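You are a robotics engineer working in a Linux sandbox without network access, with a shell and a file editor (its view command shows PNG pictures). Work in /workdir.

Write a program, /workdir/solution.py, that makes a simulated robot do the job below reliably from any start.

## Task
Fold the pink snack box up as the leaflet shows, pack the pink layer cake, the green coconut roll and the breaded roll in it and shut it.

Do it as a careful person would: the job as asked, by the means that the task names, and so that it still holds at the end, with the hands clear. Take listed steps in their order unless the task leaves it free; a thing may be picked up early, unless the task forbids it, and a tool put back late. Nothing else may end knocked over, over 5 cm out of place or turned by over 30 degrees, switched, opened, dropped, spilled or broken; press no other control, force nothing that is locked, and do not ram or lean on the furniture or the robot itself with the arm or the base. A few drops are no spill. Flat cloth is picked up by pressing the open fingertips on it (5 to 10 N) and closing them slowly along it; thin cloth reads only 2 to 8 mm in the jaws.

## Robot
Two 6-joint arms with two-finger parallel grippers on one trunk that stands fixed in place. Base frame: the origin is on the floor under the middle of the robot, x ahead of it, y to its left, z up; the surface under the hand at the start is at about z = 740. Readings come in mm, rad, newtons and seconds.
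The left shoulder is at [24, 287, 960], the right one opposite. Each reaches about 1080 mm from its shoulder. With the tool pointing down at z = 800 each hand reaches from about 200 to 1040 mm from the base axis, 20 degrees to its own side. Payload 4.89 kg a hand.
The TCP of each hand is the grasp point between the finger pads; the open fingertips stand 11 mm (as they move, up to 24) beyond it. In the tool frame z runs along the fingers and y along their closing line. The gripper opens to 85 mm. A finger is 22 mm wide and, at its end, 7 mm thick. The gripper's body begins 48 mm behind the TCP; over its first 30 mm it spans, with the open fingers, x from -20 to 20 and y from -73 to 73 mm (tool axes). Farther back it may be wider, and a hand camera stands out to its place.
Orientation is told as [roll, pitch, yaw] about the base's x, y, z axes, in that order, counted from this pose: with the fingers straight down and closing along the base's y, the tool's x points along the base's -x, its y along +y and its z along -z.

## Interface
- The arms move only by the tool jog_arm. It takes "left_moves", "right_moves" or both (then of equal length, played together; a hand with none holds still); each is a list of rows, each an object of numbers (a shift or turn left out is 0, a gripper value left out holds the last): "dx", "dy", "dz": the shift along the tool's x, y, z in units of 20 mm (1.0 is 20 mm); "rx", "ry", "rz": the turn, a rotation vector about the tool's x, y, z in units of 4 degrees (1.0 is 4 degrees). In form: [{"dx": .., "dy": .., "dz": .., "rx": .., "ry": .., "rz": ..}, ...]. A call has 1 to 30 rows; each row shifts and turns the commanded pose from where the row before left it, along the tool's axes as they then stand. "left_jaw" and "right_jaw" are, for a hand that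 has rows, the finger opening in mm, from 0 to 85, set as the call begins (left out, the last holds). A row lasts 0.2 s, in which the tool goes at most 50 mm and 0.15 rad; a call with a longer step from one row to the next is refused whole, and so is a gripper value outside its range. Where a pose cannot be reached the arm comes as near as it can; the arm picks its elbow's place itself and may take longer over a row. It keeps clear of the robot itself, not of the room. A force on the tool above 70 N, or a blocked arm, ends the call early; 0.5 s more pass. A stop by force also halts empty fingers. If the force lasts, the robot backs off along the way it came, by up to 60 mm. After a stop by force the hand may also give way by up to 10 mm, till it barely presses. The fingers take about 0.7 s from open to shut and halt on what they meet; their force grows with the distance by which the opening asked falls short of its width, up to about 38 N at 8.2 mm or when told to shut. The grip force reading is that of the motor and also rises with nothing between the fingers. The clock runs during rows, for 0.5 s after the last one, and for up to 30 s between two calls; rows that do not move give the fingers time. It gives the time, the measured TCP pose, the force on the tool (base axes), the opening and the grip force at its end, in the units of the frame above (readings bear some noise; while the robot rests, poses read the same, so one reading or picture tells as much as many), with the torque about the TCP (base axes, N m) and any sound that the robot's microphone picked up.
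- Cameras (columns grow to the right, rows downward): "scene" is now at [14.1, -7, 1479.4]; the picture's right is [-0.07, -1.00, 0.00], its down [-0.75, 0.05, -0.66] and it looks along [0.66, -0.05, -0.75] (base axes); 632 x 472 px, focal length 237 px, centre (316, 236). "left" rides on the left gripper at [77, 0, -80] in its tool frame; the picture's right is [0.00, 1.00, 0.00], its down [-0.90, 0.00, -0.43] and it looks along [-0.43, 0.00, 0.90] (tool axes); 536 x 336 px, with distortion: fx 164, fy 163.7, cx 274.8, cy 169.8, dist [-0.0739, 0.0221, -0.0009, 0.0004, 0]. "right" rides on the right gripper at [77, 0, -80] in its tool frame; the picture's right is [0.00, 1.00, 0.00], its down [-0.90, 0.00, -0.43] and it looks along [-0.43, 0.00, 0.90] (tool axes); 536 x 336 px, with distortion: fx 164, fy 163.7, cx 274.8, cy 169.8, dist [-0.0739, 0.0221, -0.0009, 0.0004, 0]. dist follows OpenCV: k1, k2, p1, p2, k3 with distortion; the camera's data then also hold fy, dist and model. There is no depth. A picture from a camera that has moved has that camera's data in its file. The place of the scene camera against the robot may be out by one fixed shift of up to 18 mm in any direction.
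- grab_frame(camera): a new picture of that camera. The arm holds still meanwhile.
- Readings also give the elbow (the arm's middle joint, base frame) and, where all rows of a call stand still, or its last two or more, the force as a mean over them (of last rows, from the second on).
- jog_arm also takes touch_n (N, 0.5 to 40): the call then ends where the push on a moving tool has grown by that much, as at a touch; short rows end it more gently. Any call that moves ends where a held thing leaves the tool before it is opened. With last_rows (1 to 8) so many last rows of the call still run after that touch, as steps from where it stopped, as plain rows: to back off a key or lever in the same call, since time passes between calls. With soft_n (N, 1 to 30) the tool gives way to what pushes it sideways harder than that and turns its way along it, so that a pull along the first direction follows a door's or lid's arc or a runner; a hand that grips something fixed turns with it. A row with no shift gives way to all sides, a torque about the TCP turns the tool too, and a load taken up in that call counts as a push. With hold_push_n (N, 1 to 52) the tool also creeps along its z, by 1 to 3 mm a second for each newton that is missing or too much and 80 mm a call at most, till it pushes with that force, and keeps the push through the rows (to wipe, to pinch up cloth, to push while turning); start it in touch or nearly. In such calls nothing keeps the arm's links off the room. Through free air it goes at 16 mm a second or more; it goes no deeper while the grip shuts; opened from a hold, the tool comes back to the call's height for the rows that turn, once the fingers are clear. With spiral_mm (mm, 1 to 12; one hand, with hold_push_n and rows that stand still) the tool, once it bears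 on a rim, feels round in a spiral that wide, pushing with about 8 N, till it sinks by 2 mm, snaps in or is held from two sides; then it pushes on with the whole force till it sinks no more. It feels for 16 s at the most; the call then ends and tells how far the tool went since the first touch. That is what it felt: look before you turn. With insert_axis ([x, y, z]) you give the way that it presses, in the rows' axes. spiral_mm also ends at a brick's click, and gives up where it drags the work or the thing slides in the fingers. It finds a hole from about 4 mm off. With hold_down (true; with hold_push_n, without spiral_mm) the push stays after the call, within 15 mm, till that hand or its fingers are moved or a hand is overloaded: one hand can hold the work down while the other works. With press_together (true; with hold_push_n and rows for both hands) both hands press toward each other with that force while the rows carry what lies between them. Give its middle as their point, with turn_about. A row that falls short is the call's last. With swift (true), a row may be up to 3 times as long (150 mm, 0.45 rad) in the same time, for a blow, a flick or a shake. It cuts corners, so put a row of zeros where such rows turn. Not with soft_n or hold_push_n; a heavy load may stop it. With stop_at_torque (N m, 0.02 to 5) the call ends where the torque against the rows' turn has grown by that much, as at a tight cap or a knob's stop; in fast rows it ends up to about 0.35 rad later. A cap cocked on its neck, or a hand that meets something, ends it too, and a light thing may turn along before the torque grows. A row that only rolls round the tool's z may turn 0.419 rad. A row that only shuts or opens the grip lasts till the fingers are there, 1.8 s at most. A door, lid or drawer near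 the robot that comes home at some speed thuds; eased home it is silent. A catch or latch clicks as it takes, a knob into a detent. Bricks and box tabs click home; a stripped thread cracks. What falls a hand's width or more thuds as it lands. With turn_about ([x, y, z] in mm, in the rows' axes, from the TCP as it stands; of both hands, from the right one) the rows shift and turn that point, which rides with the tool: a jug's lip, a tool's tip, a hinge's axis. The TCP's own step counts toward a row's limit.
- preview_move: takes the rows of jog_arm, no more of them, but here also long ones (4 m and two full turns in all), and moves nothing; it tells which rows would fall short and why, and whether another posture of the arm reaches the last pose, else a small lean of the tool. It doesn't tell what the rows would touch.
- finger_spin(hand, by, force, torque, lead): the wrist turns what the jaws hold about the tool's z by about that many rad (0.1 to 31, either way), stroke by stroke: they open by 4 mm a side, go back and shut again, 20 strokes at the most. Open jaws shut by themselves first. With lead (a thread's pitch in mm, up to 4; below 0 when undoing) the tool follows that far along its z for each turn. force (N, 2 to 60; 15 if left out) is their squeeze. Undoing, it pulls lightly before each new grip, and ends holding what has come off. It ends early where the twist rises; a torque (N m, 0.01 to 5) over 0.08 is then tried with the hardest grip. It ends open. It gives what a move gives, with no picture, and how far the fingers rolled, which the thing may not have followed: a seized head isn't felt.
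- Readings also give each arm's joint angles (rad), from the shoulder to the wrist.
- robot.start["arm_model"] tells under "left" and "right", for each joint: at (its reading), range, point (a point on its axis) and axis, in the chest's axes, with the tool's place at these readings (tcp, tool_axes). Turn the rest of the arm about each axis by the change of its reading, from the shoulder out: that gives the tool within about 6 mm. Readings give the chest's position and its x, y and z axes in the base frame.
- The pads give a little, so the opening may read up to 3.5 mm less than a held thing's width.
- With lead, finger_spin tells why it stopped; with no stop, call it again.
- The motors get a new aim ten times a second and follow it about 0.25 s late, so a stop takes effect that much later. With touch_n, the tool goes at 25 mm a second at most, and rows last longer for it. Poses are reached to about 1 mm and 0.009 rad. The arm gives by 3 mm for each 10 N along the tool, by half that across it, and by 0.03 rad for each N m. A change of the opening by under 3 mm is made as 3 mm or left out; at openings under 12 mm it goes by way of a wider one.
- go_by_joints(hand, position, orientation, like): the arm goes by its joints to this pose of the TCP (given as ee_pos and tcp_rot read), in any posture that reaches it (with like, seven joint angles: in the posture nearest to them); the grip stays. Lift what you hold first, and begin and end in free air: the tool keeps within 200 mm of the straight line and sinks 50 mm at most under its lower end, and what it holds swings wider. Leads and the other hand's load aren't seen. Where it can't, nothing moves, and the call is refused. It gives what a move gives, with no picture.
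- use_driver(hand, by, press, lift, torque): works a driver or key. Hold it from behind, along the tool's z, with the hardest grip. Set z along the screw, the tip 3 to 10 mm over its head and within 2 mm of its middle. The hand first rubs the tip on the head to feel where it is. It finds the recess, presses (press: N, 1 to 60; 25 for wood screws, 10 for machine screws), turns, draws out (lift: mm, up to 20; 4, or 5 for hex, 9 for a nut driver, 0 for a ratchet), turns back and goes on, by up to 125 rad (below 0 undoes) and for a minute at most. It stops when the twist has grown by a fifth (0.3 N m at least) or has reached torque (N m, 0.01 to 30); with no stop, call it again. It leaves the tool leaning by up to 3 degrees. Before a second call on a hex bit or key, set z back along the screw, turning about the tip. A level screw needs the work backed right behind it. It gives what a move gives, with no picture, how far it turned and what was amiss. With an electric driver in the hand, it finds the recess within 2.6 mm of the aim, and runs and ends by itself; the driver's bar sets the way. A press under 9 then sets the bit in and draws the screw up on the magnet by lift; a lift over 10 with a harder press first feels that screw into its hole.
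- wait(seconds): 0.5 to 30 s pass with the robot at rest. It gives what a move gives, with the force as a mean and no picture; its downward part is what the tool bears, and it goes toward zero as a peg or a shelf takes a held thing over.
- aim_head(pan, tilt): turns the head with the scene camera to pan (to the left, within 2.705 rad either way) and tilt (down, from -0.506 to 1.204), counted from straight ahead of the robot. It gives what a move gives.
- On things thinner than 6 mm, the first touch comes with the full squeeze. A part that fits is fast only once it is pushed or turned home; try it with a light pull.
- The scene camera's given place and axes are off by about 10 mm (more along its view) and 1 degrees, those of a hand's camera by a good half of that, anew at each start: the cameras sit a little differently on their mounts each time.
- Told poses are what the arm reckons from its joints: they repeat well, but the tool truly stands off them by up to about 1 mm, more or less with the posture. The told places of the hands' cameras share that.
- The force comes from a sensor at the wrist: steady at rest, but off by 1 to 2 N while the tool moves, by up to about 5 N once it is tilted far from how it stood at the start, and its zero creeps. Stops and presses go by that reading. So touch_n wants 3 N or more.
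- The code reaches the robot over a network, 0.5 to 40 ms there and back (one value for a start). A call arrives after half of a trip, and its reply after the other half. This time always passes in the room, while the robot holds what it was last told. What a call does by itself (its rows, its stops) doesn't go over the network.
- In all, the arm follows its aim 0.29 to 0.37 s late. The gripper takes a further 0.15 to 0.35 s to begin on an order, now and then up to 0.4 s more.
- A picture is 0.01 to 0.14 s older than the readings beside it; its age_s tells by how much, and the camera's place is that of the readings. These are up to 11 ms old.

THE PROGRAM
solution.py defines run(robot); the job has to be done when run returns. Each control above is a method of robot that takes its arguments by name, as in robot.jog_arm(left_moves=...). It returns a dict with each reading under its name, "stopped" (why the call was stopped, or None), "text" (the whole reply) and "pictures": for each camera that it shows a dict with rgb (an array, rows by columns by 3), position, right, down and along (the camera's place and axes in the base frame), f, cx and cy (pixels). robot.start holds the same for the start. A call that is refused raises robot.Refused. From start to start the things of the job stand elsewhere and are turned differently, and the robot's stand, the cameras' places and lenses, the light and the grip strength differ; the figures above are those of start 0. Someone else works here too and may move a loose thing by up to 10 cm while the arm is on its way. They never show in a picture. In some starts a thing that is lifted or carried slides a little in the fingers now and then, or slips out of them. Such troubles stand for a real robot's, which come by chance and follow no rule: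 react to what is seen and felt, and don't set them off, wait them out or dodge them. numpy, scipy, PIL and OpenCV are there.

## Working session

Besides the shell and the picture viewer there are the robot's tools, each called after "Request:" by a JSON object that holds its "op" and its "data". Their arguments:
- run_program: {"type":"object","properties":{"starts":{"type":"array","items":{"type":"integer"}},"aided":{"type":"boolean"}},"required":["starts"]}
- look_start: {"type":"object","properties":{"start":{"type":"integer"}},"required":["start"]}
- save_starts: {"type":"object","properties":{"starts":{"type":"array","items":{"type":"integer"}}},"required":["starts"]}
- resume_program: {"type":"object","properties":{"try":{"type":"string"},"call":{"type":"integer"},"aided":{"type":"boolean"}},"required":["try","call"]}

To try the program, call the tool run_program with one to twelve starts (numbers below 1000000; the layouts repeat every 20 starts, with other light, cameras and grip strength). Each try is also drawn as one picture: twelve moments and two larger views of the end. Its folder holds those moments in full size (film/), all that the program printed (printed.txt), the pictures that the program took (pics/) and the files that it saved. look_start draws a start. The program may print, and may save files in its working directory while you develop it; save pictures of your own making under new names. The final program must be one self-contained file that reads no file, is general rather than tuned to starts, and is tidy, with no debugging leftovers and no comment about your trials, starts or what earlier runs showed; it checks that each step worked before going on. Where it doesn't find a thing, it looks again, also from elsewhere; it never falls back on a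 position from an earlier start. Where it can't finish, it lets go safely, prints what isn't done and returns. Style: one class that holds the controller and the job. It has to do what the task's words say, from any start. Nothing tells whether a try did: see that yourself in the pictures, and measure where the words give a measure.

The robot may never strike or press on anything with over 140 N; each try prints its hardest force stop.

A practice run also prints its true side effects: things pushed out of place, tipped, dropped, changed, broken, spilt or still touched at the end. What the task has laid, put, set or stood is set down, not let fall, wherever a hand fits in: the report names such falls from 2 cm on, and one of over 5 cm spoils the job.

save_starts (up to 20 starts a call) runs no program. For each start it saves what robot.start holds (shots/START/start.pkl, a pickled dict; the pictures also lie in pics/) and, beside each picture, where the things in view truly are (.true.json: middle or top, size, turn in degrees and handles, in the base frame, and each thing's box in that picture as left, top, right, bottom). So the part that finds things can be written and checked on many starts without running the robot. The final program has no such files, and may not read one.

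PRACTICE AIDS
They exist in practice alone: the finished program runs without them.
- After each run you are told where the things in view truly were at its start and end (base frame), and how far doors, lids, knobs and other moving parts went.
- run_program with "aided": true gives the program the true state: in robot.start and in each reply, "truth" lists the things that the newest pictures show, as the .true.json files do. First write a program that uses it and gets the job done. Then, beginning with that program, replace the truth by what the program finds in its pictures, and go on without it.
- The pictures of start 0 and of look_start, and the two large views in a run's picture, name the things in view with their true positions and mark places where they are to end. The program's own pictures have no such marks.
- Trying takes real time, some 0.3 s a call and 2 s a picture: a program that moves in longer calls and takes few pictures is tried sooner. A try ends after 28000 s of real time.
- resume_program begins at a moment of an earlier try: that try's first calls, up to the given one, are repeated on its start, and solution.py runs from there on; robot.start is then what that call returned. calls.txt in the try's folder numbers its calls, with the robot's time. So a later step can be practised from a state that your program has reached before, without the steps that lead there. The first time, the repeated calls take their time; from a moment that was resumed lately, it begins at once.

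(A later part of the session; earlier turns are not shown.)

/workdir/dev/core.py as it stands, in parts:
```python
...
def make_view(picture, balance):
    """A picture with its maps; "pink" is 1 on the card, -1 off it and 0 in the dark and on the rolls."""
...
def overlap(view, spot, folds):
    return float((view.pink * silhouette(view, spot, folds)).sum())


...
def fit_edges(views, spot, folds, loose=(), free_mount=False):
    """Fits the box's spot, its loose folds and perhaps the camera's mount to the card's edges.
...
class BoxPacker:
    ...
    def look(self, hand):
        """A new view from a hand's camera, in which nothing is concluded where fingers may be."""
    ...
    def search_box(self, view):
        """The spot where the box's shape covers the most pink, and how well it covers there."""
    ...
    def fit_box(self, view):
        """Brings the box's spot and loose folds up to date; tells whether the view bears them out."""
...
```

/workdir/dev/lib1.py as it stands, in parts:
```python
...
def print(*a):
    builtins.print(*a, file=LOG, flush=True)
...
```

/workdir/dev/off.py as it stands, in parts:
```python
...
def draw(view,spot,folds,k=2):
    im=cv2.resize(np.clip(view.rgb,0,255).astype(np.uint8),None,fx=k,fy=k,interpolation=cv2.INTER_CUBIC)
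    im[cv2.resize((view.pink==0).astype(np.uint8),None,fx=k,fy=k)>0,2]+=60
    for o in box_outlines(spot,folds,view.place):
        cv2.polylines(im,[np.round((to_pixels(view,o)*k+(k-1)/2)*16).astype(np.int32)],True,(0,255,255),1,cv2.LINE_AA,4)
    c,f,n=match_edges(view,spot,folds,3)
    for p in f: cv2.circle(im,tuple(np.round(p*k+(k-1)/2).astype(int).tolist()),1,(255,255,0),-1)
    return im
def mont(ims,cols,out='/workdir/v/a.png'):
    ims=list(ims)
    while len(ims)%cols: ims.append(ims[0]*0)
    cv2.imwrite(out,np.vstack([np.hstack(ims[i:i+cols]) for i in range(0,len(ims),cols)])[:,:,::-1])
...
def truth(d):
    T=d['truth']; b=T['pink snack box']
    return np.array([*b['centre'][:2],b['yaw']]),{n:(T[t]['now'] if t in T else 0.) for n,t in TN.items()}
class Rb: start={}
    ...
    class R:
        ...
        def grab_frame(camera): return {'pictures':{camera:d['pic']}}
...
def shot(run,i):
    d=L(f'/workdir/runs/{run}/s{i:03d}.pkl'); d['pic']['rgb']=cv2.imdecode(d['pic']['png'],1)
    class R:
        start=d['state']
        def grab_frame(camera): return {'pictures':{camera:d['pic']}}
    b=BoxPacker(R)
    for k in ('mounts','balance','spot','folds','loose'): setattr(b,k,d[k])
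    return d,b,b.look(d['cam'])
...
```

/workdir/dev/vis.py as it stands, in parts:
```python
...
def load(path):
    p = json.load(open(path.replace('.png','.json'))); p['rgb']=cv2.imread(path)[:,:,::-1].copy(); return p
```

Request:
{"op": "run_program", "data": {"starts": [511], "aided": true}}

```text
start 511: the program ran to its end; ended at 828 s after 424 calls; force stops 0; side effects: none; picture: runs/084_start511/film.png
truly, at the start (base frame, mm): pink snack box middle [668.0, 47.0, 741.0], turned -1.0 degrees; pink layer cake middle [594.0, -227.0, 754.0], turned -85.0 degrees; pink snack box inside top [668.0, 49.0, 743.0], turned -1.0 degrees; green coconut roll middle [669.0, -215.0, 755.0], turned -81.0 degrees; breaded roll middle [743.0, -204.0, 755.0], turned -77.0 degrees; pink snack box back wall middle [669.0, 139.0, 741.0], turned to -0.0 degrees (shut 90.0, open 0.0); pink snack box left back ear middle [557.0, 140.0, 741.0], turned to 0.0 degrees (shut 90.0, open 0.0); pink snack box left side middle [556.0, 49.0, 741.0], turned to -0.0 degrees (shut 90.0, open 0.0); pink snack box lid middle [670.0, 226.0, 741.0], turned to -0.0 degrees (shut 90.0, open 0.0); pink snack box left lid wing middle [569.0, 230.0, 741.0], turned to 0.0 degrees (shut 90.0, open 0.0); square bamboo tray middle [638.0, -480.0, 751.0], turned -90.0 degrees; pink snack box right back ear middle [780.0, 137.0, 741.0], turned to 0.0 degrees (shut 90.0, open 0.0); pink snack box right side middle [779.0, 46.0, 741.0], turned to -0.0 degrees (shut 90.0, open 0.0); pink snack box right lid wing middle [770.0, 228.0, 741.0], turned to 0.0 degrees (shut 90.0, open 0.0); pink snack box front wall middle [667.0, -44.0, 741.0], turned to -0.0 degrees (shut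 90.0, open 0.0); pink snack box lid flap middle [671.0, 308.0, 741.0], turned to 0.0 degrees (shut 90.0, open 0.0)
truly, at the end (base frame, mm): pink snack box wall top middle [600.0, -5.0, 791.0], turned to 93.7 degrees (shut 90.0, open 0.0); pink snack box front wall middle [600.0, -8.0, 767.0], turned to 89.4 degrees (shut 90.0, open 0.0); pink snack box lid flap middle [600.0, 3.0, 772.0], turned to 87.6 degrees (shut 90.0, open 0.0); pink snack box inner wall middle [600.0, -1.0, 766.0], turned to 85.5 degrees (shut 90.0, open 0.0); steel cake dish middle [668.0, -215.0, 744.0], turned -81.0 degrees; pink snack box lid middle [598.0, 66.0, 792.0], turned to 92.0 degrees (shut 90.0, open 0.0); pink snack box left lid wing middle [517.0, 60.0, 774.0], turned to 91.9 degrees (shut 90.0, open 0.0); pink snack box left side middle [512.0, 56.0, 767.0], turned to 90.1 degrees (shut 90.0, open 0.0); pink snack box right side middle [685.0, 61.0, 767.0], turned to 89.8 degrees (shut 90.0, open 0.0); pink snack box back wall middle [596.0, 126.0, 767.0], turned to 87.4 degrees (shut 90.0, open 0.0); leaflet middle [924.0, 40.0, 873.0], turned -90.0 degrees; square bamboo tray middle [638.0, -480.0, 751.0], turned -90.0 degrees; carrier handle middle [880.0, -370.0, 748.0], turned -90.0 degrees
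truly, parts that move: pink snack box back wall turns from 90 (shut) to 0 (open) degrees: -0 at the start, -0 to 90.7 on the way, 87.4 at the end; pink snack box left back ear turns from 90 (shut) to 0 (open) degrees: 0 at the start, -37.4 to 162.3 on the way, 90.7 at the end; pink snack box left side turns from 90 (shut) to 0 (open) degrees: -0 at the start, -0.1 to 148.9 on the way, 90.1 at the end; pink snack box lid turns from 90 (shut) to 0 (open) degrees: -0 at the start, -0 to 92 on the way, 92 at the end; pink snack box left lid wing turns from 90 (shut) to 0 (open) degrees: 0 at the start, 0 to 157 on the way, 91.9 at the end; pink snack box right back ear turns from 90 (shut) to 0 (open) degrees: 0 at the start, -32.9 to 162.6 on the way, 90.6 at the end; pink snack box right side turns from 90 (shut) to 0 (open) degrees: -0 at the start, -0 to 148 on the way, 89.8 at the end; pink snack box right lid wing turns from 90 (shut) to 0 (open) degrees: 0 at the start, 0 to 157.6 on the way, 92.3 at the end
The box is folded, packed and shut.
```

```bash
cd /workdir; cp dev/solution_083.py solution.py; dev/pr 1 150 | sed -n '/== lift_lid/,/== pack pink/p'
```

```text
416 == lift_lid call 204
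432 . pried 15 0.3,255.2,90.6 L -0,10,5 R 1,-6,26 FLA=8 FBE=95 (597,59,2)
448 . lifted -0.6,153.8,149.5 L -1,1,-0 R 0,-5,26 BW=13 FLA=3
458 fit 28 l err -1,0.6,-0.1 BW -0/0 LID 32/31
458 == raise_back_wall call 220
460 fit 29 l err -1.2,1.4,-0.2 BW -0/0 LID 32/31
470 . pinched -0.3,206.3,57.0 L -1,-0,-1 R -1,-2,26 LID=32 FLA=0 (597,60,2)
482 . bent 0.4,42.5,155.3 L -2,3,0 R -0,-1,26 BW=88 LID=15 FLA=-2
486 . rest 0.8,133.9,139.0 L 2,0,-1 R -0,-1,26 LID=26
491 fit 30 r err -0.6,1.9,-0.5 BW 47/44 LID 23/27
491 == fold_wing near call 233
496 . outside -140.7,144.3,110.1 L -1,-1,-2 R -0,-2,0 BW=44 FLA=-0 (597,57,2)
512 . creased -48.5,112.4,120.1 L 1,2,-1 R -2,-3,1 LID=28 NWG=157 (599,58,2)
518 fit 31 r err -0.1,-0.4,0.1 NWG 95/92
518 == fold_wing far call 242
523 . outside 143,144.6,110.1 L -0,-0,-1 R -1,-0,-1 NWG=92 (598,57,2)
540 . creased 52.3,112.7,120.5 L -2,1,-2 R 1,-2,1 FWG=158 (597,58,2)
546 fit 32 r err -0.3,-1.2,0.0 FWG 94/93
546 == fold_flap call 251
560 fit 33 r err -0.4,-1,-0.4 BW 46 LID 23/27 FLA 0/-0
568 . rim -0.1,-67.5,51.9 L -0,0,0 R -0,-0,20 (598,57,2)
571 fit 34 l err -0.2,2.4,-0.2 BW 44/44 LID 29 FLA -4/-0
573 fit 35 l err 0.1,1.5,-0.2 BW 42/44 LID 30 FLA -2/-0
581 . pinched -45.6,146.5,172.3 L -2,0,1 R -0,-0,20 
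592 . bent -45.1,170.5,127.9 L -0,-2,0 R 0,-0,20 LID=22 FLA=113 (598,59,2)
596 . rest -44.9,131.3,168.7 L 2,0,0 R 0,-1,20 LID=29 FLA=63 FWG=93
614 fit 36 r err -0.3,-0.1,-0.3 BW 44 LID 25/29 FLA 66/63
614 == pack pink layer cake -48.0 call 288
```

```bash
cd /workdir; cat > /tmp/r.py <<'E'
import sys,json; sys.path.insert(0,'/workdir/dev')
from off import *
def pic(n,c):
    j=json.load(open(f'runs/083_start511/pics/{n}_{c}.json')); j['rgb']=cv2.imread(f'runs/083_start511/pics/{n}_{c}.png')[:,:,::-1]; return j
ims=[]; folds=None; spot=None
for n,c in ((305,'right'),(314,'left'),(322,'right'),(331,'left'),(339,'right'),(347,'left')):
    d,b,v=shot('084_start511',33 if c=='right' else 34)
    p={**d['pic'],**pic(n,c)}; sh=np.array(p['position'])-np.array(d['pic']['position'])
    for h in ('left','right'): b.state[h+'_ee_pos']=np.array(b.state[h+'_ee_pos'])+sh
    d['pic'].update(p); v=b.look(c)
    b.spot=b.spot+(*sh[:2],0) if spot is None else spot
    if folds: b.folds=folds
    ok=b.fit_box(v); folds=b.folds; spot=b.spot
    print(n,c,ok,b.spot,[round(b.folds[k]) for k in b.loose],np.array(b.merits))
    if n in (305,314,347,339): ims.append(draw(v,b.spot,b.folds)[100:560,200:880])
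mont(ims,2)
E
python /tmp/r.py
```

```text
305 right True [593.2  59.4   0.7] [44, 23, 0] [9151.3 9050.6 9058.3]
314 left True [593.4  62.8   0.7] [44, 29, -4] [4192.1 4095.7 4088.9 3986.9]
322 right True [593.   59.9   0.5] [44, 29, -4] [10359.4 10259.4]
331 left True [593.4  61.2   0.5] [45, 27, -2] [4230.5 4118.6]
339 right True [592.7  60.6   1.1] [47, 28, -2] [10467.5 10380.5 10362.5 10365.9]
347 left True [594.   62.8   0.9] [44, 29, -4] [4197.2 4096.1 4096.5 3945. ]
```

View /workdir/v/a.png

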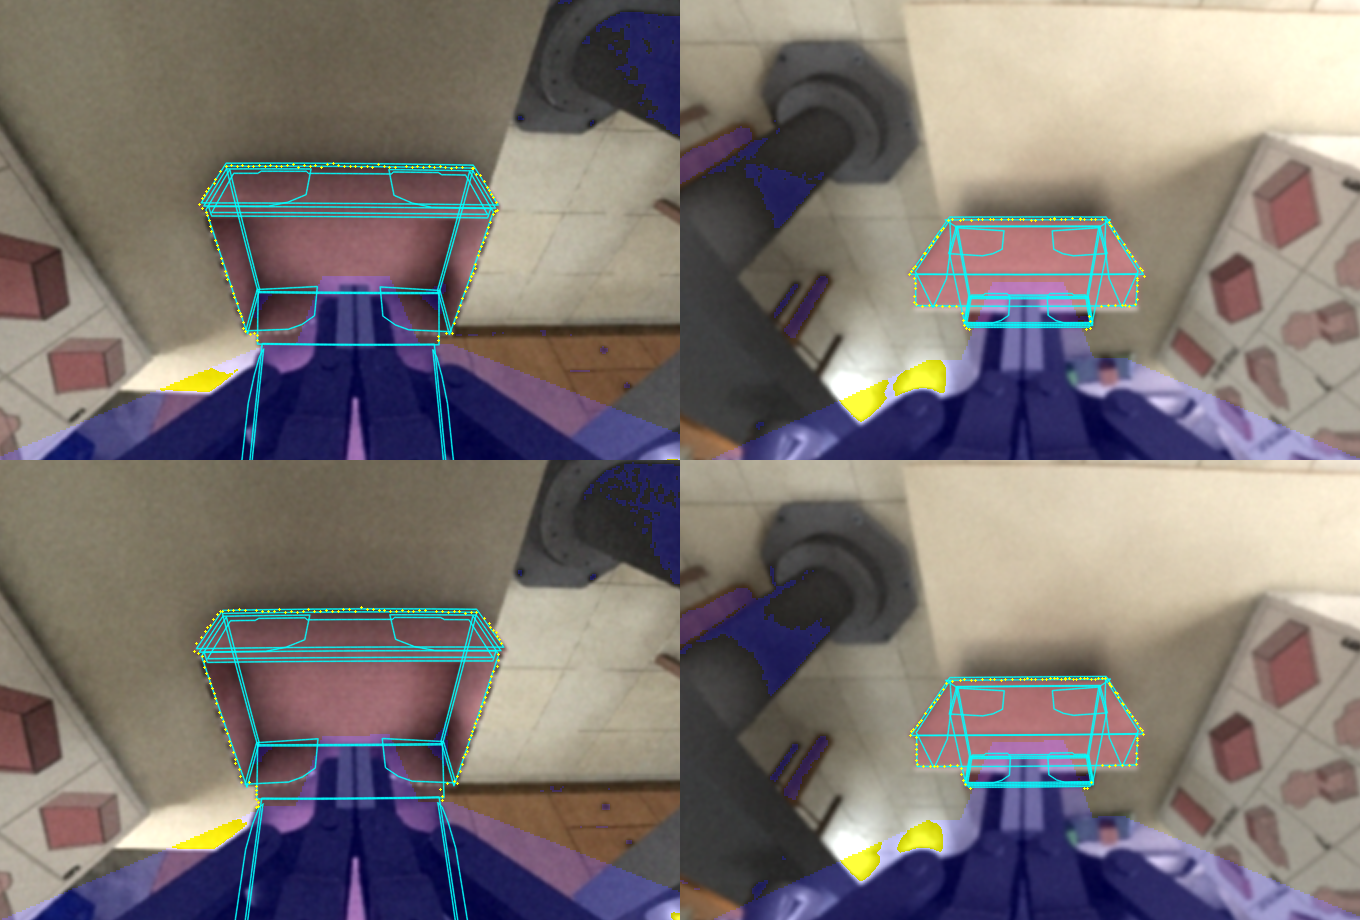

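```bash
cd /workdir; sed -n '253,304p' runs/083_start511/calls.txt | awk '{printf "%s:%s%s ", $1,$2,substr($4,1,1)}'; echo; sed -n '203,225p' runs/083_start511/calls.txt | awk '{printf "%s:%s%s ", $1,$2,substr($4,1,1)}'; cat > solution.py <<'E'
def run(robot):
    s = robot.start
    print({k: s[k] for k in s if k.endswith(("force", "ee_pos", "tcp_rot"))})
    t = robot.grab_frame(camera="scene").get("truth")
    t = t["things"] if isinstance(t, dict) else t
    print([(x["name"][15:], x["centre"], x.get("now", x.get("yaw"))) for x in t if x["name"] in ("pink snack box", "pink snack box lid", "pink snack box back wall")])
E
```

```text
253:559.2g 254:561.4j 255:562.7j 256:565.7j 257:566.6j 258:569.8j 259:571.3j 260:572.8j 261:572.8g 262:574.6j 263:577.0j 264:578.5j 265:579.6j 266:580.5j 267:581.3j 268:582.6j 269:584.0j 270:584.0g 271:586.2j 272:587.9j 273:589.2j 274:590.5j 275:591.3j 276:592.2j 277:593.7j 278:593.7g 279:595.5j 280:598.0j 281:599.4j 282:600.5j 283:601.4j 284:602.6j 285:604.3j 286:604.3g 287:606.5j 288:608.1j 289:609.4j 290:610.7j 291:611.6j 292:612.4j 293:613.9j 294:613.9g 295:615.8j 296:618.2j 297:619.7j 298:620.7j 299:621.6j 300:622.9j 301:624.5j 302:624.5g 303:626.1j 304:626.2g 
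203:416.4g 204:417.7j 205:419.4j 206:421.2j 207:422.2w 208:423.1j 209:425.9j 210:430.0j 211:431.5w 212:437.8j 213:440.3j 214:444.4j 215:445.9w 216:452.3j 217:458.6j 218:462.1w 219:467.4j 220:470.2j 221:471.6j 222:471.6g 223:473.0j 224:473.9j 225:473.9g 
```

Request:
{"op": "resume_program", "data": {"try": "083_start511", "call": 269, "aided": true}}

```text
start 511: the program ran to its end; ended at 584 s after 1 calls; force stops 0; side effects: kue box front is still touched; kue box roll is still touched; picture: runs/085_start511/film.png
truly, at the start (base frame, mm): pink snack box middle [668.0, 47.0, 741.0], turned -1.0 degrees; pink layer cake middle [594.0, -227.0, 754.0], turned -85.0 degrees; pink snack box inside top [668.0, 49.0, 743.0], turned -1.0 degrees; green coconut roll middle [669.0, -215.0, 755.0], turned -81.0 degrees; breaded roll middle [743.0, -204.0, 755.0], turned -77.0 degrees; pink snack box back wall middle [669.0, 139.0, 741.0], turned to -0.0 degrees (shut 90.0, open 0.0); pink snack box left back ear middle [557.0, 140.0, 741.0], turned to 0.0 degrees (shut 90.0, open 0.0); pink snack box left side middle [556.0, 49.0, 741.0], turned to -0.0 degrees (shut 90.0, open 0.0); pink snack box lid middle [670.0, 226.0, 741.0], turned to -0.0 degrees (shut 90.0, open 0.0); pink snack box left lid wing middle [569.0, 230.0, 741.0], turned to 0.0 degrees (shut 90.0, open 0.0); square bamboo tray middle [638.0, -480.0, 751.0], turned -90.0 degrees; pink snack box right back ear middle [780.0, 137.0, 741.0], turned to 0.0 degrees (shut 90.0, open 0.0); pink snack box right side middle [779.0, 46.0, 741.0], turned to -0.0 degrees (shut 90.0, open 0.0); pink snack box right lid wing middle [770.0, 228.0, 741.0], turned to 0.0 degrees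 (shut 90.0, open 0.0); pink snack box front wall middle [667.0, -44.0, 741.0], turned to -0.0 degrees (shut 90.0, open 0.0); pink snack box lid flap middle [671.0, 308.0, 741.0], turned to 0.0 degrees (shut 90.0, open 0.0)
truly, at the end (base frame, mm): pink snack box middle [594.0, 60.0, 742.0], turned 1.0 degrees; pink layer cake middle [594.0, -227.0, 754.0], turned -85.0 degrees; pink snack box inside top [594.0, 62.0, 743.0], turned 1.0 degrees; green coconut roll middle [669.0, -215.0, 755.0], turned -81.0 degrees; breaded roll middle [743.0, -204.0, 755.0], turned -77.0 degrees; pink snack box wall top middle [594.0, -4.0, 791.0], turned to 93.0 degrees (shut 90.0, open 0.0); pink snack box front wall middle [595.0, -7.0, 767.0], turned to 89.4 degrees (shut 90.0, open 0.0); pink snack box inner wall middle [594.0, 0.0, 767.0], turned to 86.2 degrees (shut 90.0, open 0.0); pink snack box left front ear middle [537.0, -4.0, 766.0], turned to 89.6 degrees (shut 90.0, open 0.0); pink snack box right front ear middle [652.0, -3.0, 766.0], turned to 89.6 degrees (shut 90.0, open 0.0); pink snack box lid flap middle [592.0, 208.0, 912.0], turned to -0.2 degrees (shut 90.0, open 0.0); pink snack box left side middle [507.0, 59.0, 767.0], turned to 90.1 degrees (shut 90.0, open 0.0); pink snack box right side middle [680.0, 61.0, 767.0], turned to 90.1 degrees (shut 90.0, open 0.0); pink snack box left back ear middle [534.0, 120.0, 767.0], turned to 94.8 degrees (shut 90.0, open 0.0); pink snack box right back ear middle [652.0, 121.0, 767.0], turned to 95.2 degrees (shut 90.0, open 0.0); pink snack box back wall middle [593.0, 145.0, 759.0], turned to 44.0 degrees (shut 90.0, open 0.0)
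truly, parts that move: pink snack box back wall turns from 90 (shut) to 0 (open) degrees: -0 at the start, -0 to 88.3 on the way, 44 at the end; pink snack box left back ear turns from 90 (shut) to 0 (open) degrees: 0 at the start, -50.4 to 161.8 on the way, 94.8 at the end; pink snack box left side turns from 90 (shut) to 0 (open) degrees: -0 at the start, -0.1 to 152.3 on the way, 90.1 at the end; pink snack box lid turns from 90 (shut) to 0 (open) degrees: -0 at the start, -0 to 31.2 on the way, 27.3 at the end; pink snack box left lid wing turns from 90 (shut) to 0 (open) degrees: 0 at the start, 0 to 156.8 on the way, 92.4 at the end; pink snack box right back ear turns from 90 (shut) to 0 (open) degrees: 0 at the start, -28.1 to 162.7 on the way, 95.2 at the end; pink snack box right side turns from 90 (shut) to 0 (open) degrees: -0 at the start, -0 to 146.9 on the way, 90.1 at the end; pink snack box right lid wing turns from 90 (shut) to 0 (open) degrees: 0 at the start, 0 to 158.7 on the way, 93.5 at the end
{'left_ee_pos': [591.7, 269.9, 997.5], 'left_tcp_rot': [-0.003, -0.258, -1.557], 'left_force': [-0.9, 0.4, -0.4], 'left_finger_force': 31.3, 'right_ee_pos': [594.7, -19.4, 813.6], 'right_tcp_rot': [-0.009, -0.403, 1.588], 'right_force': [-0.3, -0.9, 23.6], 'right_finger_force': 29.0}
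[('', [594.0, 60.0, 742.0], 1.0), ('back wall', [593.0, 145.0, 759.0], 44.0)]
```

```bash
cd /workdir; cp dev/solution_083.py solution.py; cmp solution.py runs/083_start511/solution.py && echo restored
```

```text
restored
```

```bash
cd /workdir; cat > /tmp/r2.py <<'E'
import sys,json,os; sys.path.insert(0,'/workdir/dev')
from off import *
def load(run):
    fs=sorted(f for f in os.listdir(f'runs/{run}/pics') if f.endswith('.png') and not f.startswith('000'))
    out=[]
    for f in fs:
        j=json.load(open(f'runs/{run}/pics/{f[:-4]}.json')); j['rgb']=cv2.imread(f'runs/{run}/pics/{f}')[:,:,::-1]; out.append((f,j))
    return out
P=load('083_start511')
d0,b0,v0=shot('084_start511',34); print('084',b0.mounts['left'],b0.balance['left'])
bal=b0.balance['left']; views=[make_view(j,bal) for f,j in P[1:5]]
d1,b1,_=shot('084_start511',5)
spot=b1.search_box(views[-1])[0]
sp,_,mount,ag=fit_edges(views,spot,b1.folds,free_mount=True); np.set_printoptions(precision=2); print('083',mount,sp,ag, b0.mounts['left'])
for i in range(31,40): print(P[i][0],P[i][1]['position'])
for i in (33,35,37):
  for F in ((44,23,0),(47,21,0),(50,21,0),(44,29,0),(40,23,0)):
    d,b,v=shot('084_start511',34); p={**d['pic'],**P[i][1]}; sh=np.array(p['position'])-np.array(d['pic']['position'])
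    for h in ('left','right'): b.state[h+'_ee_pos']=np.array(b.state[h+'_ee_pos'])+sh
    d['pic'].update(p); b.mounts['left']=mount; v=b.look('left'); b.spot=np.array([594,59.3,0.8]); b.folds.update(zip(b.loose,F))
    ok=b.fit_box(v); print(P[i][0],F,ok,b.spot,[round(b.folds[k]) for k in b.loose],np.array(b.merits).round())
E
python /tmp/r2.py
```

```text
084 [ 1.6 -2.7 -1.3  0.2  0.2  0.2] [1.4 1.3 1.4]
083 [ 1.86 -3.56 -1.58  0.14  0.12  0.17] [666.96  47.23  -0.57] 191 [ 1.62 -2.75 -1.34  0.21  0.18  0.18]
296_right.png [595.1, -92.2, 933.5]
305_right.png [595.7, -107.8, 946.5]
314_left.png [590.9, 364.8, 1054.1]
322_right.png [595.8, -96.7, 946.8]
331_left.png [590.7, 365.1, 1054.6]
339_right.png [595.9, -96.0, 946.8]
347_left.png [590.2, 365.6, 1054.4]
349_left.png [590.7, 365.8, 1054.5]
368_right.png [595.0, -91.2, 935.3]
314_left.png (44, 23, 0) True [593.6   59.83   0.67] [41, 32, -1] [4228. 4154. 4140. 4031.]
314_left.png (47, 21, 0) True [593.18  63.44   0.61] [44, 29, -4] [4248. 4152. 4148. 4152.]
314_left.png (50, 21, 0) True [593.41  62.8    0.69] [44, 29, -3] [4248. 4152. 4147.]
314_left.png (44, 29, 0) True [593.42  62.8    0.67] [44, 29, -4] [4256. 4152. 4147.]
314_left.png (40, 23, 0) True [593.3   63.47   0.63] [44, 29, -4] [4151. 4154. 4144. 4030.]
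331_left.png (44, 23, 0) True [593.41  61.98   0.47] [44, 28, -3] [4283. 4186. 4184. 4055.]
331_left.png (47, 21, 0) True [593.39  62.73   0.49] [44, 28, -3] [4270. 4183. 4170. 4183.]
331_left.png (50, 21, 0) True [593.49  62.2    0.5 ] [45, 27, -3] [4171. 4183. 4117.]
331_left.png (44, 29, 0) True [593.88  62.42   0.74] [44, 29, -3] [4285. 4140. 4128.]
331_left.png (40, 23, 0) True [593.8   62.3    0.69] [45, 27, -3] [4162. 4186. 4173. 4055.]
347_left.png (44, 23, 0) True [594.03  62.49   0.88] [44, 29, -4] [4236. 4163. 4167. 4055.]
347_left.png (47, 21, 0) True [593.98  63.41   0.86] [44, 29, -4] [4254. 4168. 4165. 4160.]
347_left.png (50, 21, 0) True [593.84  62.9    0.82] [44, 30, -4] [4253. 4168. 4167. 4005.]
347_left.png (44, 29, 0) True [593.88  62.68   0.8 ] [43, 30, -4] [4262. 4161. 4165.]
347_left.png (40, 23, 0) True [593.86  62.95   0.82] [44, 29, -4] [3822. 4163. 4161. 4051.]
```

```bash
cd /workdir; sed -i '/^for i in range(31,40)/,$d' /tmp/r2.py; cat >> /tmp/r2.py <<'E'
d,b,v=shot('084_start511',33); print('cam rel spot in 084', np.array(d['pic']['position'])[:2]-b.spot[:2])
balr=b0.balance['right']; views=[make_view(j,balr) for f,j in P[6:10]]
sp,_,mr,ag=fit_edges(views,sp,b1.folds,free_mount=True); print(mr,b0.mounts['right'])
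rng=np.random.default_rng(0)
for trial in range(6):
    folds=None; line=''
    for n in range(30,35):
        d,b,v=shot('084_start511',n); p={**d['pic'],**P[n-1][1]}; sh=np.array(p['position'])-np.array(d['pic']['position'])
        for h in ('left','right'): b.state[h+'_ee_pos']=np.array(b.state[h+'_ee_pos'])+sh
        d['pic'].update(p); b.mounts={'left':mount,'right':mr}; b.balance={k:x*(1+rng.normal(0,.01,3)) for k,x in b.balance.items()}; v=b.look(d['cam'])
        b.spot=np.array([594,59.8,0.8])+rng.normal(0,1,3)*(1,1,.3)
        if folds: b.folds={**folds,**({k:b.folds[k] for k in b.loose} if n<33 else {})}
        ok=b.fit_box(v); folds=b.folds; line+=f' | {n} y{b.spot[1]:.1f} {[round(b.folds[k]) for k in b.loose]}'
    print(line)
E
python /tmp/r2.py
```

```text
084 [ 1.6 -2.7 -1.3  0.2  0.2  0.2] [1.4 1.3 1.4]
083 [ 1.86 -3.56 -1.58  0.14  0.12  0.17] [666.96  47.23  -0.57] 191 [ 1.62 -2.75 -1.34  0.21  0.18  0.18]
cam rel spot in 084 [   6.03 -169.22]
[-1.24 -2.48 -5.8   0.14  0.22 -0.08] [-0.79 -2.54 -5.97  0.16  0.21 -0.07]
 | 30 y63.2 [49, 22] | 31 y59.4 [95] | 32 y59.0 [94] | 33 y59.6 [44, 22, 0] | 34 y63.5 [44, 29, -4]
 | 30 y63.1 [49, 21] | 31 y59.3 [96] | 32 y59.0 [94] | 33 y59.5 [43, 21, 0] | 34 y63.4 [44, 29, -4]
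 | 30 y63.2 [49, 22] | 31 y59.4 [95] | 32 y59.0 [94] | 33 y59.5 [43, 22, 0] | 34 y62.7 [45, 27, -2]
 | 30 y63.2 [49, 21] | 31 y59.8 [95] | 32 y59.0 [94] | 33 y59.7 [44, 21, 0] | 34 y62.9 [44, 29, -3]
 | 30 y63.2 [49, 22] | 31 y59.4 [95] | 32 y59.0 [94] | 33 y59.6 [43, 22, 0] | 34 y62.1 [45, 28, -2]
 | 30 y63.4 [49, 22] | 31 y59.4 [96] | 32 y59.0 [94] | 33 y59.5 [43, 22, 0] | 34 y72.9 [59, 12, -6]
```

```bash
cd /workdir; nproc; cat > /tmp/m.py <<'E'
import sys,json,os,re; sys.path.insert(0,'/workdir/dev')
from off import *
from multiprocessing import Pool
cv2.setNumThreads(1)
def cands(b,view):
    fits=[]
    for spot in (b.spot, b.search_box(view)[0]):
        folds=b.folds
        fits.append(fit_edges([view],spot,folds,b.loose))
        for name in b.loose*2:
            trials=[{**folds,name:a} for a in (folds[name],*range(0,110,6))]
            folds=max(trials,key=lambda t:overlap(view,spot,t))
        if folds!=b.folds: fits.append(fit_edges([view],spot,folds,b.loose))
    return [(overlap(view,s,f)+2*a,s,[f[k] for k in b.loose]) for s,f,_,a in fits]
def job(a):
    r,i,k=a; d,b,v=shot(r,i); rng=np.random.default_rng(i*100+k+int(r[-3:])*7919)
    true=b.spot.copy()
    if 'pink snack box' in d['seen']: true=truth(d)[0]
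    if k<2: b.spot=true+rng.normal(0,1,3)*(1,1.5,.4); moved=0
    else:
        moved=(15,30,70)[k-2]; t=rng.uniform(0,6.28); b.spot=true+(moved*np.cos(t),moved*np.sin(t),rng.normal(0,3))
    return r,i,d['cam'],moved,true,b.spot,cands(b,v)
jobs=[]
for r in [r for r in sorted(os.listdir('runs')) if r[:3] in ('081','084')]:
    ids=[int(m) for m in re.findall(r' fit (\d+) ',open(f'runs/{r}/log.txt').read())]
    jobs+=[(r,i,k) for i in ids if i in (17,24,25,28,33,34,35,36,37) or i in ids[-4:-2] for k in range(5)]
with Pool(os.cpu_count()) as p: R=p.map(job,jobs,4)
pickle.dump(R,open('/tmp/R.pkl','wb')); print(len(R))
E
OMP_NUM_THREADS=1 OPENBLAS_NUM_THREADS=1 timeout 570 python /tmp/m.py
```

```text
2
715
```

```bash
cd /workdir; cat > /tmp/m2.py <<'E'
import pickle,numpy as np
R=pickle.load(open('/tmp/R.pkl','rb'))
def pick(c,prior,w,cap):
    m=[x[0]-min(w*np.abs(x[1]-prior).max(),cap) for x in c]; m[0]+=100; return c[int(np.argmax(m))]
for w,cap in ((0,0),(10,200),(20,300),(20,400),(30,600)):
    out=[]
    for mv in (0,15,30,70):
        e=np.array([np.abs(pick(c,p,w,cap)[1]-t).max() for r,i,cam,m,t,p,c in R if m==mv]); out.append('%d: >5:%d >9:%d /%d'%(mv,(e>5).sum(),(e>9).sum(),len(e)))
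    print(w,cap,out)
for r,i,cam,m,t,p,c in R:
    x=pick(c,p,0,0); y=pick(c,p,20,300)
    if max(np.abs(x[1]-t).max(),np.abs(y[1]-t).max())>9: print(r[-3:],i,cam[0],m,(x[1]-t).round(),(y[1]-t).round(),[round(k[0]) for k in c])
E
python /tmp/m2.py | head -40; cat >> /tmp/r2.py <<'E'
print(np.round(b.merits))
E
python /tmp/r2.py | tail -1
```

```text
0 0 ['0: >5:0 >9:0 /286', '15: >5:3 >9:3 /143', '30: >5:7 >9:7 /143', '70: >5:35 >9:34 /143']
10 200 ['0: >5:0 >9:0 /286', '15: >5:3 >9:3 /143', '30: >5:10 >9:10 /143', '70: >5:35 >9:34 /143']
20 300 ['0: >5:0 >9:0 /286', '15: >5:4 >9:4 /143', '30: >5:7 >9:7 /143', '70: >5:35 >9:34 /143']
20 400 ['0: >5:0 >9:0 /286', '15: >5:4 >9:4 /143', '30: >5:11 >9:11 /143', '70: >5:35 >9:34 /143']
30 600 ['0: >5:0 >9:0 /286', '15: >5:4 >9:4 /143', '30: >5:12 >9:12 /143', '70: >5:35 >9:34 /143']
402 34 l 15 [ 1. 12.  1.] [ 1. 12.  1.] [3546, 3547, 3620]
402 34 l 30 [ 1. 11.  1.] [ 1. 11.  1.] [3550, 3343, 3609, 3631]
402 34 l 70 [ -1. -70.   1.] [ -1. -70.   1.] [1025, 3094, 1404, 2058]
402 35 l 15 [ 1. 12.  1.] [ 1. 12.  1.] [3583, 3573, 3646, 3649]
402 35 l 70 [-22.   0.   1.] [-22.   0.   1.] [2216, 1363, 821, 2122]
402 36 r 70 [ 1. 24.  0.] [ 1. 24.  0.] [21402, 20149, 27339, 27337]
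405 34 l 30 [ 1. 15.  2.] [ 1. 15.  2.] [2825, 2163, 2473, 2417]
405 34 l 70 [-32.  17. -39.] [-32.  17. -39.] [-871, 1518, 2157, 2222]
405 35 l 70 [-39.  32.  45.] [-39.  32.  45.] [1784, 756, 1537, 2506]
407 34 l 70 [32. -5. 90.] [32. -5. 90.] [221, 1920, 2251, 1938]
407 35 l 70 [-44.  12.   1.] [-44.  12.   1.] [-2851, 1837, 1122, 1969]
407 60 l 70 [-36.  18.   1.] [-36.  18.   1.] [790, 2451, 1059, 2643]
409 34 l 70 [34. 22. 25.] [34. 22. 25.] [-120, 1464, 2515, 2720]
409 35 l 70 [  1. -76.  -0.] [  1. -76.  -0.] [2583, 3161, 1792, 2132]
409 60 l 15 [-1. -3. -0.] [-1. 14. -0.] [4351, 4242, 4352, 4354]
409 60 l 70 [24. 47. 20.] [24. 47. 20.] [2451, 2542, 3105, 3300]
412 34 l 30 [-15.  16.   2.] [-15.  16.   2.] [1769, 2459, 2229, 2175]
412 34 l 70 [32. 34. 22.] [32. 34. 22.] [1377, 1837, 2293, 2498]
412 35 l 70 [33. 29. 25.] [33. 29. 25.] [1781, 1836, 2428, 2372]
412 60 l 70 [35. 21. -1.] [35. 21. -1.] [2536, 2242, 814, 2349]
414 34 l 30 [ 0. 12. -0.] [ 0. 12. -0.] [3008, 1873, 3088, 1978]
414 34 l 70 [ 1. 12.  0.] [ 1. 12.  0.] [711, 1477, 2797, 1681]
414 35 l 30 [-0. 13. -0.] [-0. 13. -0.] [3026, 1537, 3020, 2053]
414 36 r 70 [ 0. 14.  1.] [ 0. 14.  1.] [21272, 20773, 25737, 26081]
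416 34 l 15 [ 0.  2. -0.] [ 1. 16.  0.] [3314, 3436, 3464, 3462]
416 34 l 70 [ -2. -67.  -0.] [ -2. -67.  -0.] [2048, 2918, 1572, 2181]
416 35 l 70 [-43.   2.   2.] [-43.   2.   2.] [-376, 1302, 953, 1565]
416 36 r 70 [ 1. 11.  1.] [ 1. 11.  1.] [23272, 23180, 24409, 24373]
416 60 l 70 [18. -2.  8.] [18. -2.  8.] [435, 2498, 3621, 3171]
417 34 l 70 [-1. 13.  1.] [-1. 13.  1.] [-794, 2112, 3943, 1757]
417 35 l 70 [ -2. -70.   0.] [ -2. -70.   0.] [3499, 3509, 1826, 1775]
417 60 l 70 [ 0. 16.  0.] [ 0. 16.  0.] [4395, 3192, 1675, 2901]
418 34 l 70 [-36.  33. -16.] [-36.  33. -16.] [2220, 2095, 2237, 2150]
418 60 l 70 [-37.   6.   1.] [-37.   6.   1.] [2726, 2093, -187, 2347]
419 34 l 70 [30. 18. 25.] [30. 18. 25.] [1004, 2157, 2656, 2667]
[4205. 4202. 4199. 4201.]
```

```bash
cd /workdir && cmp solution.py dev/solution_083.py && cmp dev/core.py dev/core_083.py && wc -l solution.py dev/core.py && cat dev/final && grep -n "has_moved\|def take_hold\|def hold_rim" solution.py
```

```text
  1097 solution.py
  1130 dev/core.py
  2227 total
#!/bin/bash
cd /workdir
grep -vE '^\s*self\.(log|say)\(|^\s*self\.(contrast|merits) =' dev/core.py | python3 -c "
import sys
s=sys.stdin.read()
s=s.replace('''            except Setback as setback:
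                self.setbacks += 1''','''            except Setback:
                self.setbacks += 1''')
open('solution.py','w').write(s)"
python3 -m py_compile solution.py; grep -nE 'self\.(log|say)|open\(|pickle|truth' solution.py; awk 'length>120{print FILENAME": "FNR": "length}' solution.py; wc -l solution.py
633:    def hold_rim(self, lean, load):
641:        if self.has_moved(ABOVE_LID, 9) or self.force("right")[2] < load / 2:
644:    def has_moved(self, lookout, margin):
659:        self.has_moved(lookout, 4)
808:    def take_hold(self, pinch):
```

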